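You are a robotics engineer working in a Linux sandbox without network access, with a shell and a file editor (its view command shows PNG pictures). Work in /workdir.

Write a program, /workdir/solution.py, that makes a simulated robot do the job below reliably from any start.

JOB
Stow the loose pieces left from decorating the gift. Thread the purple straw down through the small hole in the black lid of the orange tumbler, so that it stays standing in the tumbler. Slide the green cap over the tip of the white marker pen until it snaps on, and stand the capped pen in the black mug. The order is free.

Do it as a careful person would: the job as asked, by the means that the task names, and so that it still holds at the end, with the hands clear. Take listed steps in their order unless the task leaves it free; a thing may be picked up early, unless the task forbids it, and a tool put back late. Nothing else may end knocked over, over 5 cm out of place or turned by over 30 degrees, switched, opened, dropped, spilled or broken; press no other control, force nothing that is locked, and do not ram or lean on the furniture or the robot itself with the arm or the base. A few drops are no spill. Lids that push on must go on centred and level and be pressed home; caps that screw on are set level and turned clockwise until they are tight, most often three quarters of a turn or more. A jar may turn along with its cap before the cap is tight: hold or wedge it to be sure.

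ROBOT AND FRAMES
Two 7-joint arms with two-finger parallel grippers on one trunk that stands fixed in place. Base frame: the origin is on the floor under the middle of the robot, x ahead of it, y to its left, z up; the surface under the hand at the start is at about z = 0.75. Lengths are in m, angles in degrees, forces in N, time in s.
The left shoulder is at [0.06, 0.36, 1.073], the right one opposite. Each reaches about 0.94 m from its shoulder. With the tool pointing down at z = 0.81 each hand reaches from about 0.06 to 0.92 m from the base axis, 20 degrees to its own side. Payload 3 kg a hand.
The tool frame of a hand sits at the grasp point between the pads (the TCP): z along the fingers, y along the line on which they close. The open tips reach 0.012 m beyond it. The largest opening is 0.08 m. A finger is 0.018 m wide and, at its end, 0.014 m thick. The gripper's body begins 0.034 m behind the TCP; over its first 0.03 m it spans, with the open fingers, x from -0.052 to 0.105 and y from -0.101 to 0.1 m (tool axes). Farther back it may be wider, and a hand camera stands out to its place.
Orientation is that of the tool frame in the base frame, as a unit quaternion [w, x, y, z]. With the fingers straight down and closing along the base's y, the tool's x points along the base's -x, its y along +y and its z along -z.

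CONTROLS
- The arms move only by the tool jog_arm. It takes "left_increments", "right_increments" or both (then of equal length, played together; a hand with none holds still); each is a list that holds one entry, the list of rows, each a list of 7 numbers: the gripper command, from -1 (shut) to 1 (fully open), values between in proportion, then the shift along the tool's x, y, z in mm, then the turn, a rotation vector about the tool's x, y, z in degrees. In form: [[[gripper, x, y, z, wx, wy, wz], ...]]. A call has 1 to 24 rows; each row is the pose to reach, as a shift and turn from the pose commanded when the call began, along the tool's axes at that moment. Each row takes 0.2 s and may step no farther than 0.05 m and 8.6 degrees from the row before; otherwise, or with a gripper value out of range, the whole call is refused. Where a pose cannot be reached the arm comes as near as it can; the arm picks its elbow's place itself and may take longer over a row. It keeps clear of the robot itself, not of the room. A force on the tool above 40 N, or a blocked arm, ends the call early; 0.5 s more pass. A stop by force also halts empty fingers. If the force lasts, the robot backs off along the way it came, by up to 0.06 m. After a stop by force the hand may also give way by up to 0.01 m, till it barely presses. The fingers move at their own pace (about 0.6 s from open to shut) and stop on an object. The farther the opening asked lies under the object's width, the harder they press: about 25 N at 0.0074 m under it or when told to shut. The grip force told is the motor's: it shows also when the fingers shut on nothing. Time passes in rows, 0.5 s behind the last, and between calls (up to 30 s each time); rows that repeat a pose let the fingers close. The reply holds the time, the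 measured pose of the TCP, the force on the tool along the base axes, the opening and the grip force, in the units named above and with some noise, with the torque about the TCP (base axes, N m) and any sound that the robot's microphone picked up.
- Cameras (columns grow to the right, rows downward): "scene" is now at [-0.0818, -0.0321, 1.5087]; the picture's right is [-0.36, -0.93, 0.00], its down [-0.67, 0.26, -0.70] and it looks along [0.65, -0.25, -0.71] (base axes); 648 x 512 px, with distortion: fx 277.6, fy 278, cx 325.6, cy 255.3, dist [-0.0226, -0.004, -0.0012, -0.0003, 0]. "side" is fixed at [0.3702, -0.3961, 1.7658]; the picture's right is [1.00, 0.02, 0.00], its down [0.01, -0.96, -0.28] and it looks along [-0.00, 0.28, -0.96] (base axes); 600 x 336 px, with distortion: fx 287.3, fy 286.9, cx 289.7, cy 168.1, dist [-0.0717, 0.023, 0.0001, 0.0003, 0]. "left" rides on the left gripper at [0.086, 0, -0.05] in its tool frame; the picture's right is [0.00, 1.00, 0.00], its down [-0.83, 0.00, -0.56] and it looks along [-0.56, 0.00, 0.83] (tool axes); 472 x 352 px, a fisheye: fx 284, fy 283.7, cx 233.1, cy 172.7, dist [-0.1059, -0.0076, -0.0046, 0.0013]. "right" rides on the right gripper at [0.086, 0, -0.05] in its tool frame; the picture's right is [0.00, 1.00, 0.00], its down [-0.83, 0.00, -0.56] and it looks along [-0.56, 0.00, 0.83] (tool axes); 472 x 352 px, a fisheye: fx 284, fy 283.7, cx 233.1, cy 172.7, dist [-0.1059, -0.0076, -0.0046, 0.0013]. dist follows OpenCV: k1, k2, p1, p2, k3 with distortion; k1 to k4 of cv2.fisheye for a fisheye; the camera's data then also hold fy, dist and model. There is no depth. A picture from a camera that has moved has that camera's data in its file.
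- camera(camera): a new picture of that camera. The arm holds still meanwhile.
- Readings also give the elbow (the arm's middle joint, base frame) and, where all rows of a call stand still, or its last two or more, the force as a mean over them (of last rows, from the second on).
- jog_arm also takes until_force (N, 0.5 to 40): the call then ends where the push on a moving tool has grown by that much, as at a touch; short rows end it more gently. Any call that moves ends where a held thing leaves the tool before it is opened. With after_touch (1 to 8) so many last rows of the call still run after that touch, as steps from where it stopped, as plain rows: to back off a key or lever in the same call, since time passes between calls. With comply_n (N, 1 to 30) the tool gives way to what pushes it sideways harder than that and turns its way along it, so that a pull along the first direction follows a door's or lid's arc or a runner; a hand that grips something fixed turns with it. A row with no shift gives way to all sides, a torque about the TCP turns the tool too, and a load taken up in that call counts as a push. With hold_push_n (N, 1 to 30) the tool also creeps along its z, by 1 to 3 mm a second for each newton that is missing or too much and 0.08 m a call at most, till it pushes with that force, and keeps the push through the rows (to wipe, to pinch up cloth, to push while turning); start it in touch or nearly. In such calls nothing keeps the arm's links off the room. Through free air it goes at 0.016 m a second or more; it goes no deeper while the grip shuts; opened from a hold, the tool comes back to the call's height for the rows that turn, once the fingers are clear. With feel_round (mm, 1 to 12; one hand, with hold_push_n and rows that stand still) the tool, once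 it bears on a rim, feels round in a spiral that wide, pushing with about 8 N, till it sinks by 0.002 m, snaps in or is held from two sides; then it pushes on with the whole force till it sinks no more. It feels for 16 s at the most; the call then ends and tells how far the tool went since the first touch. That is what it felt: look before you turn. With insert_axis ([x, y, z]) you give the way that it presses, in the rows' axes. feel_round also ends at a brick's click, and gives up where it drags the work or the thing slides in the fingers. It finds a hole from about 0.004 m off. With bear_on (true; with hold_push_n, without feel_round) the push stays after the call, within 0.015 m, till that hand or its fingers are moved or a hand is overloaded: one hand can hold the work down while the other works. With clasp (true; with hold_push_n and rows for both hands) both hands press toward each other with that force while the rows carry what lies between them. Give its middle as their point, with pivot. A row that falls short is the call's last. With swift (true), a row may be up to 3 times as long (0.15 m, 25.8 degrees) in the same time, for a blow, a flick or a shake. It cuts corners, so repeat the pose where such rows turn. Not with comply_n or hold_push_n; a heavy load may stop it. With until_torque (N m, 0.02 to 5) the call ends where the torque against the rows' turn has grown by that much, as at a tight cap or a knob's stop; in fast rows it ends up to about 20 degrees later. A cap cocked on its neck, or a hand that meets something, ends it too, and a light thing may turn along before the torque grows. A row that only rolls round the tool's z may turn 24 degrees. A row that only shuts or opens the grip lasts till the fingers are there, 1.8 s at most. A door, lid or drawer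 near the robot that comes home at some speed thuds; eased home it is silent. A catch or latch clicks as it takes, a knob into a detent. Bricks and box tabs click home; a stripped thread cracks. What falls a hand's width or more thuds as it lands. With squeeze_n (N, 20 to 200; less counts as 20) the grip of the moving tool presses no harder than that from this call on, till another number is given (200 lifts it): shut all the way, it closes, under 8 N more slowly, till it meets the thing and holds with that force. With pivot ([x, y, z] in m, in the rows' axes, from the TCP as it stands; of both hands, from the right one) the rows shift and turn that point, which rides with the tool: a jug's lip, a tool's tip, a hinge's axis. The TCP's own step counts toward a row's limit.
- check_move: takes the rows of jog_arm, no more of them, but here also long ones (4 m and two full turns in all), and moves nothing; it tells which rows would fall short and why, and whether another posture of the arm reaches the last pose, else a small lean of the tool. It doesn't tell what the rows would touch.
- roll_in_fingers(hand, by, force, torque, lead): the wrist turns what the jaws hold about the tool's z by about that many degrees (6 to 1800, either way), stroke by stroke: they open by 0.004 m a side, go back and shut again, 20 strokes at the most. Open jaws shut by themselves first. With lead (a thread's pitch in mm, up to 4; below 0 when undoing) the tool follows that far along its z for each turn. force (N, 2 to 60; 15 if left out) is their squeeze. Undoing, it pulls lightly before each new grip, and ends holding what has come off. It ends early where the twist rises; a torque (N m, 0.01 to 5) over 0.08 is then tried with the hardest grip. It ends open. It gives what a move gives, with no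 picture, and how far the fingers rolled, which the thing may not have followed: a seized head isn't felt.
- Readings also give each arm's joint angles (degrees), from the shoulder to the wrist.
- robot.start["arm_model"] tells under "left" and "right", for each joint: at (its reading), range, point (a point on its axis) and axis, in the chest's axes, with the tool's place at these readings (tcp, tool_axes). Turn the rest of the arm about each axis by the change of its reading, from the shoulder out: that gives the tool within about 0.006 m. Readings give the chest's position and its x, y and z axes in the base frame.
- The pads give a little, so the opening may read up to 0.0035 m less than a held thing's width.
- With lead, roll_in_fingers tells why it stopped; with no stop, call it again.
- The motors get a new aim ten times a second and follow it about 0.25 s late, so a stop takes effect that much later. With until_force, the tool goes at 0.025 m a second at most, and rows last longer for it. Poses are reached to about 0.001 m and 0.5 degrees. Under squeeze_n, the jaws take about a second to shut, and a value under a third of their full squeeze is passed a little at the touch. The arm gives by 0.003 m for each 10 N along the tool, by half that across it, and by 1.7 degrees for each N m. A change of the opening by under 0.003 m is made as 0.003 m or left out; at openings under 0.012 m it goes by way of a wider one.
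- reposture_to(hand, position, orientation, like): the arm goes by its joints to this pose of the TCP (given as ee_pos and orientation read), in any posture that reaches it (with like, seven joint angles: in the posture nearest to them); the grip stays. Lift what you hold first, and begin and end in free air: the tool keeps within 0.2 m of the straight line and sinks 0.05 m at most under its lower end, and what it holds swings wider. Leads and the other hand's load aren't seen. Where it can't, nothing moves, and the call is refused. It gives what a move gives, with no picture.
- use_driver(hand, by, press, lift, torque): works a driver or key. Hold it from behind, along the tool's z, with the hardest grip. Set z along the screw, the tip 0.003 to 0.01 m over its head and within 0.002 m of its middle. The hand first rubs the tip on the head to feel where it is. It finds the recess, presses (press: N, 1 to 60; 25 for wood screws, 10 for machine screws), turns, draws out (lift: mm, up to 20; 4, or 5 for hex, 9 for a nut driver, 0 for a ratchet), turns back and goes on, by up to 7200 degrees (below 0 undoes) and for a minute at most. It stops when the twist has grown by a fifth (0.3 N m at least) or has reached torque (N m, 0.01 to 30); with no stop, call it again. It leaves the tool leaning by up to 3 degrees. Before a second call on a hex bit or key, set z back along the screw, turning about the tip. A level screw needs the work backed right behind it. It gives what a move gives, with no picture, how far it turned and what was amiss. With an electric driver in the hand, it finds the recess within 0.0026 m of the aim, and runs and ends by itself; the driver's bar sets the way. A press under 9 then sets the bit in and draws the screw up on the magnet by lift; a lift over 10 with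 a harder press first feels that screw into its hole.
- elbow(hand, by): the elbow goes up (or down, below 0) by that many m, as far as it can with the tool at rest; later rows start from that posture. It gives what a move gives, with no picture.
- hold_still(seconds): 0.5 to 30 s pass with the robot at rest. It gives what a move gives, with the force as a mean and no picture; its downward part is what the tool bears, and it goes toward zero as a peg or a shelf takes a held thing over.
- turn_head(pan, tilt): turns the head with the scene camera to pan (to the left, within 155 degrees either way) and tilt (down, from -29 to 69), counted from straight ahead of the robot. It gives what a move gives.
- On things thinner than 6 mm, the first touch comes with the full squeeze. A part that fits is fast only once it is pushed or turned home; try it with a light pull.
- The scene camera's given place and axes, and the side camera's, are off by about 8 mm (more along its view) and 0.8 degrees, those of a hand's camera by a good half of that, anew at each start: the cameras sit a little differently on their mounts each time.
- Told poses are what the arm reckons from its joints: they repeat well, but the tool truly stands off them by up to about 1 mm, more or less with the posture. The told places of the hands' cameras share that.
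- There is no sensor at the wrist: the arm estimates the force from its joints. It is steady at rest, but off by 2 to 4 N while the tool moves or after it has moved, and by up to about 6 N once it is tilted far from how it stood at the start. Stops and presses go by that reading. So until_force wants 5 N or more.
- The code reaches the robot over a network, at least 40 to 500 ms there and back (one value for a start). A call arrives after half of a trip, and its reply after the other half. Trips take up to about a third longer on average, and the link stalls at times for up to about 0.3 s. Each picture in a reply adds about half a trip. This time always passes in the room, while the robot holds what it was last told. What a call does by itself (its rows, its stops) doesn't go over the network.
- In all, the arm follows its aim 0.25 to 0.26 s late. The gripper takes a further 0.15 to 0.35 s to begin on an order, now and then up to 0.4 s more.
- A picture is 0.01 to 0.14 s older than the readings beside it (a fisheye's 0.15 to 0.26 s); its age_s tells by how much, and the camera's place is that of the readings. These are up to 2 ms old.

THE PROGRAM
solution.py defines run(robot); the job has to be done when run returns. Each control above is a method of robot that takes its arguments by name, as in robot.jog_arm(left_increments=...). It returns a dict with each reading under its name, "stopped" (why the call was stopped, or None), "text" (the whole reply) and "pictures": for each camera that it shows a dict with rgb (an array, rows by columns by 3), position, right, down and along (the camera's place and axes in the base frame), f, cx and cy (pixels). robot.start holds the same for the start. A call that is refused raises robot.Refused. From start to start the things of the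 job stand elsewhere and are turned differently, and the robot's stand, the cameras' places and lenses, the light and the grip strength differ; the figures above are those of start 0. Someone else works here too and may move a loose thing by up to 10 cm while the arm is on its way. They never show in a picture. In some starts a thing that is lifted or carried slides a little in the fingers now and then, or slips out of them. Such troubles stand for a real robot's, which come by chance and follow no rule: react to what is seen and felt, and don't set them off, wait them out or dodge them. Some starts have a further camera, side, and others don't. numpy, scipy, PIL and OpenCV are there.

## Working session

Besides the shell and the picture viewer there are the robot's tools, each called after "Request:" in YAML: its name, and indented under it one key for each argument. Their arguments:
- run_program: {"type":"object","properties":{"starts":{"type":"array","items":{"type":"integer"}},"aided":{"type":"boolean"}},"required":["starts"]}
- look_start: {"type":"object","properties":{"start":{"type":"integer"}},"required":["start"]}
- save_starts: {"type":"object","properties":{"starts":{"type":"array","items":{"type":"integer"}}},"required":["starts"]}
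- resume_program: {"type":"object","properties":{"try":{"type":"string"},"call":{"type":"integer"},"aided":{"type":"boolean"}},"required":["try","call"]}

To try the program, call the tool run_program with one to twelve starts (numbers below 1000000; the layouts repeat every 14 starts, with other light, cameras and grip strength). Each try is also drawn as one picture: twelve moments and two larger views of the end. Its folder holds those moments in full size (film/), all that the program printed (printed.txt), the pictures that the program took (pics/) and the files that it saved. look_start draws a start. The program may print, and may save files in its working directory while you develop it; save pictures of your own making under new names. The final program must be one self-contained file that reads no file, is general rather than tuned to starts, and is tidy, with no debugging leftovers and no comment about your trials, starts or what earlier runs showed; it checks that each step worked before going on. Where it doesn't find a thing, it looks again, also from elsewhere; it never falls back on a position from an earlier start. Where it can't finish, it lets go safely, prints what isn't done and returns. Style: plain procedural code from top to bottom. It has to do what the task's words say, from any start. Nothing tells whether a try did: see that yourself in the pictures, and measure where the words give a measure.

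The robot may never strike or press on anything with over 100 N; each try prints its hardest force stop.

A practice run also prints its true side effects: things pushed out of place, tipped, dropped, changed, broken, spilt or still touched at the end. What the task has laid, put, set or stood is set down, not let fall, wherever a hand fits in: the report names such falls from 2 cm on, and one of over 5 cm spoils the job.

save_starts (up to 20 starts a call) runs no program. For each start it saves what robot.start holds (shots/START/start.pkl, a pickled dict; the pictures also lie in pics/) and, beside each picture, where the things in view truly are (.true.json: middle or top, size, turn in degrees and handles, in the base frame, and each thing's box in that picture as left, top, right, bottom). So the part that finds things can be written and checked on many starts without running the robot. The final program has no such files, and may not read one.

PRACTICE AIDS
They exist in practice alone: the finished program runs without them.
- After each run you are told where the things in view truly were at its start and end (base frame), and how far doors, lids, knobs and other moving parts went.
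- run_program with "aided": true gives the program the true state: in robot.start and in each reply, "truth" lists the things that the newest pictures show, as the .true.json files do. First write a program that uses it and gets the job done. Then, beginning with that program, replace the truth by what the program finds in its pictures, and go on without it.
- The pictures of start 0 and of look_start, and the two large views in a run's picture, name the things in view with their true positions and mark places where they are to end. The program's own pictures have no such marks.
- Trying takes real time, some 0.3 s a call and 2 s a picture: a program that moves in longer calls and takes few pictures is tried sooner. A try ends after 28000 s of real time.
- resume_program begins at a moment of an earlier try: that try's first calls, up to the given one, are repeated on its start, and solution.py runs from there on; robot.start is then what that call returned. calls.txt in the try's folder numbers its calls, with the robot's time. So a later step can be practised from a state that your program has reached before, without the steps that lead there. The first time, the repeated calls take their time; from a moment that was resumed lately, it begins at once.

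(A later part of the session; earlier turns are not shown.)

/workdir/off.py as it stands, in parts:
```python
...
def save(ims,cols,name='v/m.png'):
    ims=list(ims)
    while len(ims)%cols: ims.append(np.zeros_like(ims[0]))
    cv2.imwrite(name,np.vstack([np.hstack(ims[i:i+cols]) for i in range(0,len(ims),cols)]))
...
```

Request:
run_program:
  starts: [14002,23458,37007,41118,52225,67890,73331,86420,97531,111111,222222,333334]

```text
start 14002: the program ran to its end; ended at 342 s after 166 calls; force stops 0; side effects: none; picture: runs/035_start14002/film.png
truly, at the start (base frame, m): straw middle [0.37, -0.263, 0.754], turned 73.0 degrees; straw hole top [0.45, 0.0, 0.754], turned -100.0 degrees; marker pen middle [0.399, 0.229, 0.758], turned 1.0 degrees; mug top [0.558, 0.226, 0.757], turned -160.0 degrees; pouch of peanut butter cups middle [0.655, -0.175, 0.847], turned -112.0 degrees; candy corn plush toy middle [0.753, 0.242, 0.894]; pouch of crispy chocolates middle [0.8, -0.265, 0.845], turned -102.0 degrees; mug middle [0.541, 0.22, 0.797], turned -160.0 degrees; tumbler lid middle [0.45, 0.0, 0.92], turned -90.0 degrees; black bath bomb box middle [0.748, 0.202, 0.804], turned -79.0 degrees; navy box lid middle [0.856, 0.216, 0.862], turned -78.0 degrees; halloween tumbler middle [0.45, 0.0, 0.836], turned -90.0 degrees; bath bomb box flap middle [0.773, 0.078, 0.803], turned to 0.0 degrees (shut 0.0, open 150.0); wooden gift tag middle [0.59, 0.425, 0.752], turned -82.0 degrees; marker cap middle [0.417, 0.26, 0.773], turned -90.0 degrees; wooden gift tag middle [0.67, 0.45, 0.752], turned -140.0 degrees
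truly, at the end (base frame, m): straw middle [0.449, 0.0, 0.869], turned 6.0 degrees; straw hole top [0.45, 0.0, 0.754], turned -100.0 degrees; marker pen middle [0.559, 0.226, 0.816], turned -9.0 degrees; mug top [0.558, 0.226, 0.757], turned -160.0 degrees; marker cap middle [0.559, 0.226, 0.868], turned -38.0 degrees; wooden gift tag middle [0.59, 0.425, 0.752], turned -82.0 degrees; mug middle [0.541, 0.22, 0.797], turned -160.0 degrees; wooden gift tag middle [0.67, 0.45, 0.752], turned -140.0 degrees; wrapped peanut butter cup middle [0.664, -0.546, 0.762], turned 70.0 degrees; wrapped peanut butter cup middle [0.648, -0.587, 0.762], turned 110.0 degrees; candy bowl middle [0.68, -0.575, 0.781], turned -90.0 degrees; pouch of peanut butter cups middle [0.655, -0.175, 0.847], turned -112.0 degrees; wrapped peanut butter cup middle [0.683, -0.579, 0.762], turned -90.0 degrees; wrapped peanut butter cup middle [0.703, -0.549, 0.762], turned 30.0 degrees; candy jar lid middle [0.8, -0.45, 0.862], turned -90.0 degrees; wrapped peanut butter cup middle [0.691, -0.609, 0.762], turned -50.0 degrees
truly, parts that move: bath bomb box flap turns from 0 (shut) to 150 (open) degrees: 0 at the start, 0 to 0 on the way, 0 at the end
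Setback: the left hand couldn't rise (the held thing left the tool)

start 23458: the program ran to its end; ended at 352 s after 203 calls; force stops 0; side effects: none; picture: runs/035_start23458/film.png
truly, at the start (base frame, m): straw middle [0.404, -0.322, 0.754], turned -62.0 degrees; straw hole top [0.45, 0.0, 0.754], turned -100.0 degrees; marker pen middle [0.399, 0.229, 0.758], turned 1.0 degrees; mug top [0.543, 0.294, 0.757], turned 28.0 degrees; pouch of peanut butter cups middle [0.655, -0.175, 0.847], turned -112.0 degrees; candy corn plush toy middle [0.753, 0.242, 0.894]; tumbler lid middle [0.45, 0.0, 0.92], turned -90.0 degrees; mug middle [0.559, 0.302, 0.797], turned 28.0 degrees; pouch of crispy chocolates middle [0.8, -0.265, 0.845], turned -102.0 degrees; halloween tumbler middle [0.45, 0.0, 0.836], turned -90.0 degrees; black bath bomb box middle [0.748, 0.202, 0.804], turned -79.0 degrees; navy box lid middle [0.856, 0.216, 0.862], turned -78.0 degrees; wooden gift tag middle [0.59, 0.425, 0.752], turned -82.0 degrees; marker cap middle [0.417, 0.26, 0.773], turned -90.0 degrees; wooden gift tag middle [0.67, 0.45, 0.752], turned -140.0 degrees; bath bomb box flap middle [0.773, 0.078, 0.803], turned to 0.0 degrees (shut 0.0, open 150.0)
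truly, at the end (base frame, m): straw middle [0.45, -0.001, 0.869], turned -95.0 degrees; straw hole top [0.45, 0.0, 0.754], turned -100.0 degrees; marker pen middle [0.544, 0.294, 0.816], turned -103.0 degrees; mug top [0.543, 0.294, 0.757], turned 28.0 degrees; marker cap middle [0.544, 0.294, 0.868], turned -164.0 degrees; mug middle [0.559, 0.302, 0.797], turned 28.0 degrees; wooden gift tag middle [0.59, 0.425, 0.752], turned -82.0 degrees; wooden gift tag middle [0.67, 0.45, 0.752], turned -140.0 degrees; wrapped peanut butter cup middle [0.664, -0.546, 0.762], turned 70.0 degrees; wrapped peanut butter cup middle [0.648, -0.587, 0.762], turned 110.0 degrees; candy bowl middle [0.68, -0.575, 0.781], turned -90.0 degrees; pouch of peanut butter cups middle [0.655, -0.175, 0.847], turned -112.0 degrees; wrapped peanut butter cup middle [0.683, -0.579, 0.762], turned -90.0 degrees; wrapped peanut butter cup middle [0.703, -0.549, 0.762], turned 30.0 degrees; candy jar lid middle [0.8, -0.45, 0.862], turned -90.0 degrees; wrapped peanut butter cup middle [0.691, -0.609, 0.762], turned -50.0 degrees
truly, parts that move: bath bomb box flap turns from 0 (shut) to 150 (open) degrees: 0 at the start, 0 to 0 on the way, 0 at the end
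Setback: the left hand couldn't rise (the held thing left the tool)

start 37007: the program ran to its end; ended at 254 s after 140 calls; force stops 0; side effects: none; picture: runs/035_start37007/film.png
truly, at the start (base frame, m): straw middle [0.354, -0.248, 0.754], turned -107.0 degrees; straw hole top [0.45, -0.05, 0.754], turned -100.0 degrees; marker pen middle [0.399, 0.179, 0.758], turned 1.0 degrees; mug top [0.535, 0.243, 0.757], turned 70.0 degrees; pouch of peanut butter cups middle [0.655, -0.225, 0.847], turned -112.0 degrees; candy corn plush toy middle [0.753, 0.192, 0.894]; mug middle [0.541, 0.26, 0.797], turned 70.0 degrees; tumbler lid middle [0.45, -0.05, 0.92], turned -90.0 degrees; wooden gift tag middle [0.59, 0.375, 0.752], turned -82.0 degrees; pouch of crispy chocolates middle [0.8, -0.315, 0.845], turned -102.0 degrees; wooden gift tag middle [0.67, 0.4, 0.752], turned -140.0 degrees; black bath bomb box middle [0.748, 0.152, 0.804], turned -79.0 degrees; halloween tumbler middle [0.45, -0.05, 0.836], turned -90.0 degrees; marker cap middle [0.417, 0.21, 0.773], turned -90.0 degrees; navy box lid middle [0.856, 0.166, 0.862], turned -78.0 degrees; candy jar lid middle [0.8, -0.5, 0.862], turned -90.0 degrees
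truly, at the end (base frame, m): straw middle [0.45, -0.049, 0.869], turned 53.0 degrees; straw hole top [0.45, -0.05, 0.754], turned -100.0 degrees; marker pen middle [0.535, 0.243, 0.816], turned -51.0 degrees; mug top [0.535, 0.243, 0.757], turned 70.0 degrees; marker cap middle [0.535, 0.243, 0.868], turned -128.0 degrees; mug middle [0.541, 0.26, 0.797], turned 70.0 degrees; wooden gift tag middle [0.59, 0.375, 0.752], turned -82.0 degrees; wooden gift tag middle [0.67, 0.4, 0.752], turned -140.0 degrees; pouch of peanut butter cups middle [0.655, -0.225, 0.847], turned -112.0 degrees; wrapped peanut butter cup middle [0.664, -0.596, 0.762], turned 70.0 degrees; wrapped peanut butter cup middle [0.648, -0.637, 0.762], turned 110.0 degrees; candy bowl middle [0.68, -0.625, 0.781], turned -90.0 degrees; tumbler lid middle [0.45, -0.05, 0.92], turned -90.0 degrees; candy jar lid middle [0.8, -0.5, 0.862], turned -90.0 degrees; wrapped peanut butter cup middle [0.702, -0.6, 0.762], turned 30.0 degrees; wrapped peanut butter cup middle [0.683, -0.629, 0.762], turned -90.0 degrees
truly, parts that move: bath bomb box flap turns from 0 (shut) to 150 (open) degrees: 0 at the start, 0 to 0 on the way, 0 at the end

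start 41118: the program ran to its end; ended at 226 s after 120 calls; force stops 0; side effects: none; picture: runs/035_start41118/film.png
truly, at the start (base frame, m): straw middle [0.422, -0.481, 0.754], turned -157.0 degrees; straw hole top [0.45, -0.1, 0.754], turned -100.0 degrees; marker pen middle [0.399, 0.129, 0.758], turned 1.0 degrees; mug top [0.583, 0.191, 0.757], turned -89.0 degrees; mug middle [0.583, 0.173, 0.797], turned -89.0 degrees; tumbler lid middle [0.45, -0.1, 0.92], turned -90.0 degrees; marker cap middle [0.417, 0.16, 0.773], turned -90.0 degrees; halloween tumbler middle [0.45, -0.1, 0.836], turned -90.0 degrees; wooden gift tag middle [0.59, 0.325, 0.752], turned -82.0 degrees; pouch of peanut butter cups middle [0.655, -0.275, 0.847], turned -112.0 degrees; black bath bomb box middle [0.748, 0.102, 0.804], turned -79.0 degrees; candy corn plush toy middle [0.753, 0.142, 0.894]; wooden gift tag middle [0.67, 0.35, 0.752], turned -140.0 degrees; navy box lid middle [0.856, 0.116, 0.862], turned -78.0 degrees; bath bomb box flap middle [0.773, -0.022, 0.803], turned to 0.0 degrees (shut 0.0, open 150.0); navy gift box middle [0.856, 0.116, 0.816], turned -78.0 degrees
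truly, at the end (base frame, m): straw middle [0.45, -0.099, 0.869], turned -112.0 degrees; straw hole top [0.45, -0.1, 0.754], turned -100.0 degrees; marker pen middle [0.583, 0.191, 0.816], turned -86.0 degrees; mug top [0.583, 0.191, 0.757], turned -89.0 degrees; marker cap middle [0.583, 0.191, 0.868], turned -163.0 degrees; wooden gift tag middle [0.59, 0.325, 0.752], turned -82.0 degrees; pouch of peanut butter cups middle [0.655, -0.275, 0.847], turned -112.0 degrees; tumbler lid middle [0.45, -0.1, 0.92], turned -90.0 degrees; wooden gift tag middle [0.67, 0.35, 0.752], turned -140.0 degrees; mug middle [0.583, 0.173, 0.797], turned -89.0 degrees; halloween tumbler middle [0.45, -0.1, 0.836], turned -90.0 degrees; boo basket middle [0.715, 0.61, 0.846], turned -87.0 degrees; wrapped peanut butter cup middle [0.664, -0.646, 0.762], turned 70.0 degrees; pouch of crispy chocolates middle [0.8, -0.365, 0.845], turned -102.0 degrees; candy jar lid middle [0.8, -0.55, 0.862], turned -90.0 degrees; wrapped peanut butter cup middle [0.648, -0.687, 0.762], turned 110.0 degrees
truly, parts that move: bath bomb box flap turns from 0 (shut) to 150 (open) degrees: 0 at the start, 0 to 0 on the way, 0 at the end

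start 52225: the program ran to its end; ended at 276 s after 151 calls; force stops 0; side effects: none; picture: runs/035_start52225/film.png
truly, at the start (base frame, m): straw middle [0.354, -0.248, 0.754], turned -107.0 degrees; straw hole top [0.45, -0.05, 0.754], turned -100.0 degrees; marker pen middle [0.399, 0.179, 0.758], turned 1.0 degrees; mug top [0.535, 0.243, 0.757], turned 70.0 degrees; pouch of peanut butter cups middle [0.655, -0.225, 0.847], turned -112.0 degrees; tumbler lid middle [0.45, -0.05, 0.92], turned -90.0 degrees; halloween tumbler middle [0.45, -0.05, 0.836], turned -90.0 degrees; mug middle [0.541, 0.26, 0.797], turned 70.0 degrees; pouch of crispy chocolates middle [0.8, -0.315, 0.845], turned -102.0 degrees; marker cap middle [0.417, 0.21, 0.773], turned -90.0 degrees; candy corn plush toy middle [0.753, 0.192, 0.894]; wooden gift tag middle [0.59, 0.375, 0.752], turned -82.0 degrees; candy jar lid middle [0.8, -0.5, 0.862], turned -90.0 degrees; wooden gift tag middle [0.67, 0.4, 0.752], turned -140.0 degrees; black bath bomb box middle [0.748, 0.152, 0.804], turned -79.0 degrees; bath bomb box flap middle [0.773, 0.028, 0.803], turned to 0.0 degrees (shut 0.0, open 150.0)
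truly, at the end (base frame, m): straw middle [0.45, -0.05, 0.869], turned 65.0 degrees; straw hole top [0.45, -0.05, 0.754], turned -100.0 degrees; marker pen middle [0.534, 0.244, 0.816], turned -54.0 degrees; mug top [0.535, 0.243, 0.757], turned 70.0 degrees; marker cap middle [0.534, 0.244, 0.868], turned -116.0 degrees; mug middle [0.541, 0.26, 0.797], turned 70.0 degrees; wooden gift tag middle [0.59, 0.375, 0.752], turned -82.0 degrees; wooden gift tag middle [0.67, 0.4, 0.752], turned -140.0 degrees; pouch of peanut butter cups middle [0.655, -0.225, 0.847], turned -112.0 degrees; wrapped peanut butter cup middle [0.664, -0.596, 0.762], turned 70.0 degrees; wrapped peanut butter cup middle [0.648, -0.637, 0.762], turned 110.0 degrees; tumbler lid middle [0.45, -0.05, 0.92], turned -90.0 degrees; candy bowl middle [0.68, -0.625, 0.781], turned -90.0 degrees; candy jar lid middle [0.8, -0.5, 0.862], turned -90.0 degrees; wrapped peanut butter cup middle [0.702, -0.6, 0.762], turned 30.0 degrees; wrapped peanut butter cup middle [0.683, -0.629, 0.762], turned -90.0 degrees
truly, parts that move: bath bomb box flap turns from 0 (shut) to 150 (open) degrees: 0 at the start, 0 to 0 on the way, 0 at the end

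start 67890: the program ran to its end; ended at 286 s after 144 calls; force stops 0; side effects: none; picture: runs/035_start67890/film.png
truly, at the start (base frame, m): straw middle [0.398, -0.238, 0.754], turned 29.0 degrees; straw hole top [0.4, 0.0, 0.754], turned -100.0 degrees; marker pen middle [0.349, 0.229, 0.758], turned 1.0 degrees; mug top [0.503, 0.285, 0.757], turned -105.0 degrees; tumbler lid middle [0.4, 0.0, 0.92], turned -90.0 degrees; mug middle [0.498, 0.268, 0.797], turned -105.0 degrees; candy corn plush toy middle [0.703, 0.242, 0.894]; pouch of peanut butter cups middle [0.605, -0.175, 0.847], turned -112.0 degrees; black bath bomb box middle [0.698, 0.202, 0.804], turned -79.0 degrees; wooden gift tag middle [0.54, 0.425, 0.752], turned -82.0 degrees; halloween tumbler middle [0.4, 0.0, 0.836], turned -90.0 degrees; wooden gift tag middle [0.62, 0.45, 0.752], turned -140.0 degrees; navy box lid middle [0.806, 0.216, 0.862], turned -78.0 degrees; marker cap middle [0.367, 0.26, 0.773], turned -90.0 degrees; navy gift box middle [0.806, 0.216, 0.816], turned -78.0 degrees; bath bomb box flap middle [0.723, 0.078, 0.803], turned to 0.0 degrees (shut 0.0, open 150.0)
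truly, at the end (base frame, m): straw middle [0.399, 0.0, 0.869], turned -44.0 degrees; straw hole top [0.4, 0.0, 0.754], turned -100.0 degrees; marker pen middle [0.502, 0.285, 0.816], turned -62.0 degrees; mug top [0.503, 0.285, 0.757], turned -105.0 degrees; marker cap middle [0.502, 0.285, 0.868], turned -122.0 degrees; mug middle [0.498, 0.268, 0.797], turned -105.0 degrees; wooden gift tag middle [0.54, 0.425, 0.752], turned -82.0 degrees; wooden gift tag middle [0.62, 0.45, 0.752], turned -140.0 degrees; wrapped peanut butter cup middle [0.614, -0.546, 0.762], turned 70.0 degrees; wrapped peanut butter cup middle [0.598, -0.587, 0.762], turned 110.0 degrees; candy bowl middle [0.63, -0.575, 0.781], turned -90.0 degrees; pouch of peanut butter cups middle [0.605, -0.175, 0.847], turned -112.0 degrees; wrapped peanut butter cup middle [0.633, -0.579, 0.762], turned -90.0 degrees; wrapped peanut butter cup middle [0.652, -0.55, 0.762], turned 30.0 degrees; candy jar lid middle [0.75, -0.45, 0.862], turned -90.0 degrees; wrapped peanut butter cup middle [0.641, -0.609, 0.762], turned -50.0 degrees
truly, parts that move: bath bomb box flap turns from 0 (shut) to 150 (open) degrees: 0 at the start, 0 to 0 on the way, 0 at the end

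start 73331: the program ran to its end; ended at 308 s after 148 calls; force stops 0; side effects: none; picture: runs/035_start73331/film.png
truly, at the start (base frame, m): straw middle [0.428, -0.413, 0.754], turned 9.0 degrees; straw hole top [0.4, -0.05, 0.754], turned -100.0 degrees; marker pen middle [0.349, 0.179, 0.758], turned 1.0 degrees; mug top [0.506, 0.269, 0.757], turned -66.0 degrees; candy corn plush toy middle [0.703, 0.192, 0.894]; mug middle [0.513, 0.253, 0.797], turned -66.0 degrees; pouch of peanut butter cups middle [0.605, -0.225, 0.847], turned -112.0 degrees; black bath bomb box middle [0.698, 0.152, 0.804], turned -79.0 degrees; wooden gift tag middle [0.54, 0.375, 0.752], turned -82.0 degrees; wooden gift tag middle [0.62, 0.4, 0.752], turned -140.0 degrees; navy box lid middle [0.806, 0.166, 0.862], turned -78.0 degrees; pouch of crispy chocolates middle [0.75, -0.315, 0.845], turned -102.0 degrees; tumbler lid middle [0.4, -0.05, 0.92], turned -90.0 degrees; navy gift box middle [0.806, 0.166, 0.816], turned -78.0 degrees; marker cap middle [0.367, 0.21, 0.773], turned -90.0 degrees; candy jar lid middle [0.75, -0.5, 0.862], turned -90.0 degrees
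truly, at the end (base frame, m): straw middle [0.4, -0.049, 0.869], turned -65.0 degrees; straw hole top [0.4, -0.05, 0.754], turned -100.0 degrees; marker pen middle [0.506, 0.268, 0.816], turned -142.0 degrees; marker cap middle [0.506, 0.268, 0.868], turned -177.0 degrees; mug middle [0.513, 0.253, 0.797], turned -66.0 degrees; wooden gift tag middle [0.54, 0.375, 0.752], turned -82.0 degrees; pouch of peanut butter cups middle [0.605, -0.225, 0.847], turned -112.0 degrees; wooden gift tag middle [0.62, 0.4, 0.752], turned -140.0 degrees; wrapped peanut butter cup middle [0.614, -0.596, 0.762], turned 70.0 degrees; wrapped peanut butter cup middle [0.598, -0.637, 0.762], turned 110.0 degrees; candy bowl middle [0.63, -0.625, 0.781], turned -90.0 degrees; candy jar lid middle [0.75, -0.5, 0.862], turned -90.0 degrees; tumbler lid middle [0.4, -0.05, 0.92], turned -90.0 degrees; wrapped peanut butter cup middle [0.652, -0.6, 0.762], turned 30.0 degrees; wrapped peanut butter cup middle [0.633, -0.629, 0.762], turned -90.0 degrees; pouch of crispy chocolates middle [0.75, -0.315, 0.845], turned -102.0 degrees
truly, parts that move: bath bomb box flap turns from 0 (shut) to 150 (open) degrees: 0 at the start, 0 to 0 on the way, 0 at the end

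start 86420: the program ran to its end; ended at 222 s after 121 calls; force stops 0; side effects: none; picture: runs/035_start86420/film.png
truly, at the start (base frame, m): straw middle [0.413, -0.474, 0.754], turned 89.0 degrees; straw hole top [0.45, -0.1, 0.754], turned -100.0 degrees; marker pen middle [0.399, 0.129, 0.758], turned 1.0 degrees; mug top [0.568, 0.169, 0.757], turned -76.0 degrees; tumbler lid middle [0.45, -0.1, 0.92], turned -90.0 degrees; halloween tumbler middle [0.45, -0.1, 0.836], turned -90.0 degrees; mug middle [0.572, 0.152, 0.797], turned -76.0 degrees; pouch of peanut butter cups middle [0.655, -0.275, 0.847], turned -112.0 degrees; marker cap middle [0.417, 0.16, 0.773], turned -90.0 degrees; candy corn plush toy middle [0.753, 0.142, 0.894]; wooden gift tag middle [0.59, 0.325, 0.752], turned -82.0 degrees; black bath bomb box middle [0.748, 0.102, 0.804], turned -79.0 degrees; wooden gift tag middle [0.67, 0.35, 0.752], turned -140.0 degrees; navy box lid middle [0.856, 0.116, 0.862], turned -78.0 degrees; pouch of crispy chocolates middle [0.8, -0.365, 0.845], turned -102.0 degrees; navy gift box middle [0.856, 0.116, 0.816], turned -78.0 degrees
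truly, at the end (base frame, m): straw middle [0.451, -0.099, 0.869], turned -99.0 degrees; straw hole top [0.45, -0.1, 0.754], turned -100.0 degrees; marker pen middle [0.566, 0.169, 0.816], turned -72.0 degrees; mug top [0.568, 0.169, 0.757], turned -76.0 degrees; wooden gift tag middle [0.59, 0.325, 0.752], turned -82.0 degrees; pouch of peanut butter cups middle [0.655, -0.275, 0.847], turned -112.0 degrees; marker cap middle [0.566, 0.169, 0.868], turned -90.0 degrees; tumbler lid middle [0.45, -0.1, 0.92], turned -90.0 degrees; wooden gift tag middle [0.67, 0.35, 0.752], turned -140.0 degrees; mug middle [0.572, 0.152, 0.797], turned -76.0 degrees; halloween tumbler middle [0.45, -0.1, 0.836], turned -90.0 degrees; boo basket middle [0.715, 0.61, 0.846], turned -87.0 degrees; wrapped peanut butter cup middle [0.664, -0.646, 0.762], turned 70.0 degrees; pouch of crispy chocolates middle [0.8, -0.365, 0.845], turned -102.0 degrees; candy jar lid middle [0.8, -0.55, 0.862], turned -90.0 degrees; wrapped peanut butter cup middle [0.648, -0.687, 0.762], turned 110.0 degrees
truly, parts that move: bath bomb box flap turns from 0 (shut) to 150 (open) degrees: 0 at the start, 0 to 0 on the way, 0 at the end

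start 97531: the program ran to its end; ended at 254 s after 129 calls; force stops 0; side effects: none; picture: runs/035_start97531/film.png
truly, at the start (base frame, m): straw middle [0.329, -0.304, 0.754], turned 166.0 degrees; straw hole top [0.4, -0.05, 0.754], turned -100.0 degrees; marker pen middle [0.349, 0.179, 0.758], turned 1.0 degrees; mug top [0.503, 0.217, 0.757], turned 156.0 degrees; pouch of peanut butter cups middle [0.605, -0.225, 0.847], turned -112.0 degrees; candy corn plush toy middle [0.703, 0.192, 0.894]; pouch of crispy chocolates middle [0.75, -0.315, 0.845], turned -102.0 degrees; tumbler lid middle [0.4, -0.05, 0.92], turned -90.0 degrees; mug middle [0.487, 0.224, 0.797], turned 156.0 degrees; black bath bomb box middle [0.698, 0.152, 0.804], turned -79.0 degrees; navy box lid middle [0.806, 0.166, 0.862], turned -78.0 degrees; wooden gift tag middle [0.54, 0.375, 0.752], turned -82.0 degrees; halloween tumbler middle [0.4, -0.05, 0.836], turned -90.0 degrees; wooden gift tag middle [0.62, 0.4, 0.752], turned -140.0 degrees; candy jar lid middle [0.75, -0.5, 0.862], turned -90.0 degrees; navy gift box middle [0.806, 0.166, 0.816], turned -78.0 degrees
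truly, at the end (base frame, m): straw middle [0.401, -0.05, 0.869], turned 164.0 degrees; straw hole top [0.4, -0.05, 0.754], turned -100.0 degrees; marker pen middle [0.502, 0.216, 0.816], turned -95.0 degrees; mug top [0.503, 0.217, 0.757], turned 156.0 degrees; marker cap middle [0.502, 0.216, 0.868], turned -127.0 degrees; wooden gift tag middle [0.54, 0.375, 0.752], turned -82.0 degrees; mug middle [0.487, 0.224, 0.797], turned 156.0 degrees; pouch of peanut butter cups middle [0.605, -0.225, 0.847], turned -112.0 degrees; wooden gift tag middle [0.62, 0.4, 0.752], turned -140.0 degrees; wrapped peanut butter cup middle [0.614, -0.596, 0.762], turned 70.0 degrees; wrapped peanut butter cup middle [0.598, -0.637, 0.762], turned 110.0 degrees; candy bowl middle [0.63, -0.625, 0.781], turned -90.0 degrees; candy jar lid middle [0.75, -0.5, 0.862], turned -90.0 degrees; tumbler lid middle [0.4, -0.05, 0.92], turned -90.0 degrees; wrapped peanut butter cup middle [0.653, -0.599, 0.762], turned 30.0 degrees; wrapped peanut butter cup middle [0.633, -0.629, 0.762], turned -90.0 degrees
truly, parts that move: bath bomb box flap turns from 0 (shut) to 150 (open) degrees: 0 at the start, 0 to 0 on the way, 0 at the end

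start 111111: the program ran to its end; ended at 238 s after 126 calls; force stops 0; side effects: none; picture: runs/035_start111111/film.png
truly, at the start (base frame, m): straw middle [0.329, -0.304, 0.754], turned 166.0 degrees; straw hole top [0.4, -0.05, 0.754], turned -100.0 degrees; marker pen middle [0.349, 0.179, 0.758], turned 1.0 degrees; mug top [0.503, 0.217, 0.757], turned 156.0 degrees; mug middle [0.487, 0.224, 0.797], turned 156.0 degrees; pouch of peanut butter cups middle [0.605, -0.225, 0.847], turned -112.0 degrees; marker cap middle [0.367, 0.21, 0.773], turned -90.0 degrees; tumbler lid middle [0.4, -0.05, 0.92], turned -90.0 degrees; wooden gift tag middle [0.54, 0.375, 0.752], turned -82.0 degrees; black bath bomb box middle [0.698, 0.152, 0.804], turned -79.0 degrees; pouch of crispy chocolates middle [0.75, -0.315, 0.845], turned -102.0 degrees; halloween tumbler middle [0.4, -0.05, 0.836], turned -90.0 degrees; candy corn plush toy middle [0.703, 0.192, 0.894]; wooden gift tag middle [0.62, 0.4, 0.752], turned -140.0 degrees; bath bomb box flap middle [0.723, 0.028, 0.803], turned to 0.0 degrees (shut 0.0, open 150.0); navy box lid middle [0.806, 0.166, 0.862], turned -78.0 degrees
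truly, at the end (base frame, m): straw middle [0.4, -0.05, 0.869], turned -125.0 degrees; straw hole top [0.4, -0.05, 0.754], turned -100.0 degrees; marker pen middle [0.503, 0.217, 0.816], turned -89.0 degrees; marker cap middle [0.503, 0.217, 0.868], turned -110.0 degrees; wooden gift tag middle [0.54, 0.375, 0.752], turned -82.0 degrees; mug middle [0.487, 0.224, 0.797], turned 156.0 degrees; pouch of peanut butter cups middle [0.605, -0.225, 0.847], turned -112.0 degrees; wooden gift tag middle [0.62, 0.4, 0.752], turned -140.0 degrees; wrapped peanut butter cup middle [0.614, -0.596, 0.762], turned 70.0 degrees; wrapped peanut butter cup middle [0.598, -0.637, 0.762], turned 110.0 degrees; candy bowl middle [0.63, -0.625, 0.781], turned -90.0 degrees; candy jar lid middle [0.75, -0.5, 0.862], turned -90.0 degrees; tumbler lid middle [0.4, -0.05, 0.92], turned -90.0 degrees; wrapped peanut butter cup middle [0.652, -0.6, 0.762], turned 30.0 degrees; wrapped peanut butter cup middle [0.633, -0.629, 0.762], turned -90.0 degrees; pouch of crispy chocolates middle [0.75, -0.315, 0.845], turned -102.0 degrees
truly, parts that move: bath bomb box flap turns from 0 (shut) to 150 (open) degrees: 0 at the start, 0 to 0 on the way, 0 at the end

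start 222222: the program ran to its end; ended at 247 s after 123 calls; force stops 0; side effects: none; picture: runs/035_start222222/film.png
truly, at the start (base frame, m): straw middle [0.422, -0.481, 0.754], turned -157.0 degrees; straw hole top [0.45, -0.1, 0.754], turned -100.0 degrees; marker pen middle [0.399, 0.129, 0.758], turned 1.0 degrees; mug top [0.583, 0.191, 0.757], turned -89.0 degrees; mug middle [0.583, 0.173, 0.797], turned -89.0 degrees; marker cap middle [0.417, 0.16, 0.773], turned -90.0 degrees; tumbler lid middle [0.45, -0.1, 0.92], turned -90.0 degrees; candy corn plush toy middle [0.753, 0.142, 0.894]; black bath bomb box middle [0.748, 0.102, 0.804], turned -79.0 degrees; wooden gift tag middle [0.59, 0.325, 0.752], turned -82.0 degrees; halloween tumbler middle [0.45, -0.1, 0.836], turned -90.0 degrees; navy box lid middle [0.856, 0.116, 0.862], turned -78.0 degrees; pouch of peanut butter cups middle [0.655, -0.275, 0.847], turned -112.0 degrees; bath bomb box flap middle [0.773, -0.022, 0.803], turned to 0.0 degrees (shut 0.0, open 150.0); wooden gift tag middle [0.67, 0.35, 0.752], turned -140.0 degrees; navy gift box middle [0.856, 0.116, 0.816], turned -78.0 degrees
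truly, at the end (base frame, m): straw middle [0.451, -0.1, 0.869], turned 160.0 degrees; straw hole top [0.45, -0.1, 0.754], turned -100.0 degrees; marker pen middle [0.584, 0.191, 0.816], turned -86.0 degrees; mug top [0.583, 0.191, 0.757], turned -89.0 degrees; marker cap middle [0.584, 0.191, 0.868], turned -110.0 degrees; wooden gift tag middle [0.59, 0.325, 0.752], turned -82.0 degrees; pouch of peanut butter cups middle [0.655, -0.275, 0.847], turned -112.0 degrees; tumbler lid middle [0.45, -0.1, 0.92], turned -90.0 degrees; wooden gift tag middle [0.67, 0.35, 0.752], turned -140.0 degrees; mug middle [0.583, 0.173, 0.797], turned -89.0 degrees; halloween tumbler middle [0.45, -0.1, 0.836], turned -90.0 degrees; boo basket middle [0.715, 0.61, 0.846], turned -87.0 degrees; wrapped peanut butter cup middle [0.664, -0.646, 0.762], turned 70.0 degrees; pouch of crispy chocolates middle [0.8, -0.365, 0.845], turned -102.0 degrees; candy jar lid middle [0.8, -0.55, 0.862], turned -90.0 degrees; wrapped peanut butter cup middle [0.648, -0.687, 0.762], turned 110.0 degrees
truly, parts that move: bath bomb box flap turns from 0 (shut) to 150 (open) degrees: 0 at the start, 0 to 0 on the way, 0 at the end

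start 333334: the program ran to its end; ended at 246 s after 121 calls; force stops 0; side effects: none; picture: runs/035_start333334/film.png
truly, at the start (base frame, m): straw middle [0.404, -0.322, 0.754], turned -62.0 degrees; straw hole top [0.45, 0.0, 0.754], turned -100.0 degrees; marker pen middle [0.399, 0.229, 0.758], turned 1.0 degrees; mug top [0.543, 0.294, 0.757], turned 28.0 degrees; candy corn plush toy middle [0.753, 0.242, 0.894]; mug middle [0.559, 0.302, 0.797], turned 28.0 degrees; pouch of peanut butter cups middle [0.655, -0.175, 0.847], turned -112.0 degrees; black bath bomb box middle [0.748, 0.202, 0.804], turned -79.0 degrees; wooden gift tag middle [0.59, 0.425, 0.752], turned -82.0 degrees; wooden gift tag middle [0.67, 0.45, 0.752], turned -140.0 degrees; navy box lid middle [0.856, 0.216, 0.862], turned -78.0 degrees; pouch of crispy chocolates middle [0.8, -0.265, 0.845], turned -102.0 degrees; marker cap middle [0.417, 0.26, 0.773], turned -90.0 degrees; tumbler lid middle [0.45, 0.0, 0.92], turned -90.0 degrees; navy gift box middle [0.856, 0.216, 0.816], turned -78.0 degrees; bath bomb box flap middle [0.773, 0.078, 0.803], turned to 0.0 degrees (shut 0.0, open 150.0)
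truly, at the end (base frame, m): straw middle [0.45, -0.001, 0.869], turned -57.0 degrees; straw hole top [0.45, 0.0, 0.754], turned -100.0 degrees; marker pen middle [0.543, 0.294, 0.816], turned -51.0 degrees; mug top [0.543, 0.294, 0.757], turned 28.0 degrees; marker cap middle [0.543, 0.294, 0.868], turned -100.0 degrees; mug middle [0.559, 0.302, 0.797], turned 28.0 degrees; wooden gift tag middle [0.59, 0.425, 0.752], turned -82.0 degrees; wooden gift tag middle [0.67, 0.45, 0.752], turned -140.0 degrees; wrapped peanut butter cup middle [0.664, -0.546, 0.762], turned 70.0 degrees; wrapped peanut butter cup middle [0.648, -0.587, 0.762], turned 110.0 degrees; candy bowl middle [0.68, -0.575, 0.781], turned -90.0 degrees; pouch of peanut butter cups middle [0.655, -0.175, 0.847], turned -112.0 degrees; wrapped peanut butter cup middle [0.683, -0.579, 0.762], turned -90.0 degrees; wrapped peanut butter cup middle [0.702, -0.55, 0.762], turned 30.0 degrees; candy jar lid middle [0.8, -0.45, 0.862], turned -90.0 degrees; wrapped peanut butter cup middle [0.691, -0.609, 0.762], turned -50.0 degrees
truly, parts that move: bath bomb box flap turns from 0 (shut) to 150 (open) degrees: 0 at the start, 0 to 0 on the way, 0 at the end
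```

```bash
cd /workdir; cmp solution.py final_035.py && echo "solution = final_035"; cmp solution.py runs/035_start333334/solution.py && echo "= the one that ran"; grep -n "dprint\|pickle\|open(\|truth\|^import\|^from" solution.py; python3 - <<'E'
import glob
from PIL import Image, ImageDraw
runs=sorted(glob.glob('runs/035_start*'))
W,H=236,176
out=Image.new('RGB',(6*W,4*H))
for k,r in enumerate(runs):
    nums=sorted(glob.glob(r+'/pics/*_left.png'))
    film=sorted(glob.glob(r+'/film/*.png'))[-1]
    a=Image.open(film).convert('RGB'); w,h=a.size
    a=a.crop((int(w*.1),0,int(w*.8),int(h*.66))).resize((W,H),Image.LANCZOS)
    b=Image.open(nums[-1]).convert('RGB').resize((W,H),Image.LANCZOS)
    ImageDraw.Draw(a).text((4,4),r[14:])
    out.paste(a,((k%3)*2*W,(k//3)*H)); out.paste(b,((k%3)*2*W+W,(k//3)*H))
out.save('v/end.png')
E
for s in 14002 23458; do echo $s; grep -n hold_still runs/035_start$s/calls.txt; ls runs/035_start$s/film | tr '\n' ' '; echo; done
```

```text
solution = final_035
= the one that ran
3:from contextlib import suppress
5:import cv2
6:import numpy as np
7:from scipy.ndimage import map_coordinates
8:from scipy.spatial.transform import Rotation
14002
24:24 44.1 s hold_still
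00_0s.png 01_17s.png 02_44s.png 03_68s.png 04_88s.png 05_112s.png 06_135s.png 07_172s.png 08_205s.png 09_247s.png 10_307s.png 11_342s.png 
23458
24:24 37.1 s hold_still
00_0s.png 01_22s.png 02_47s.png 03_65s.png 04_84s.png 05_111s.png 06_137s.png 07_173s.png 08_207s.png 09_245s.png 10_306s.png 11_352s.png 
```

View /workdir/v/end.png

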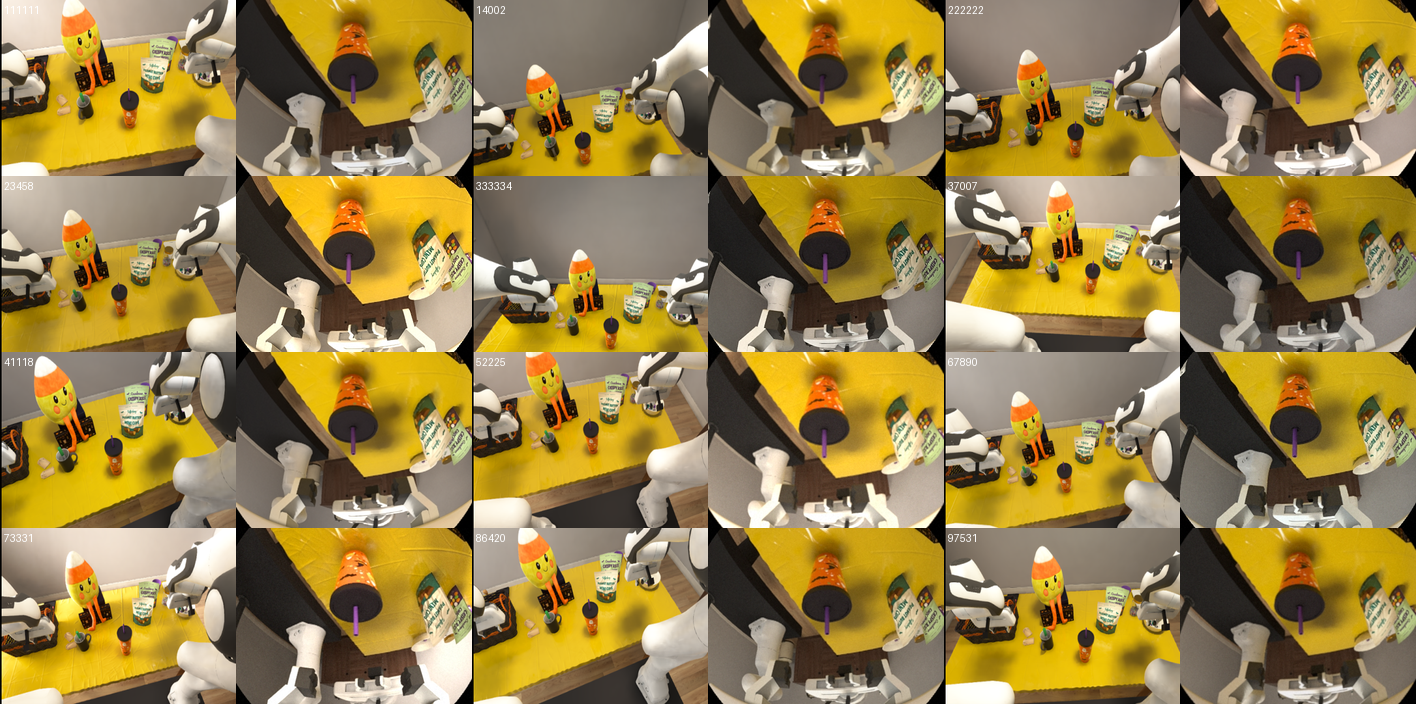

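```bash
cd /workdir && cmp solution.py final_035.py && echo identical && python3 -c "import ast;ast.parse(open('solution.py').read());print('parses')" && wc -l solution.py && grep -nE "open\(|truth|pickle|imwrite|np\.load" solution.py | head
```

```text
identical
parses
1346 solution.py
```

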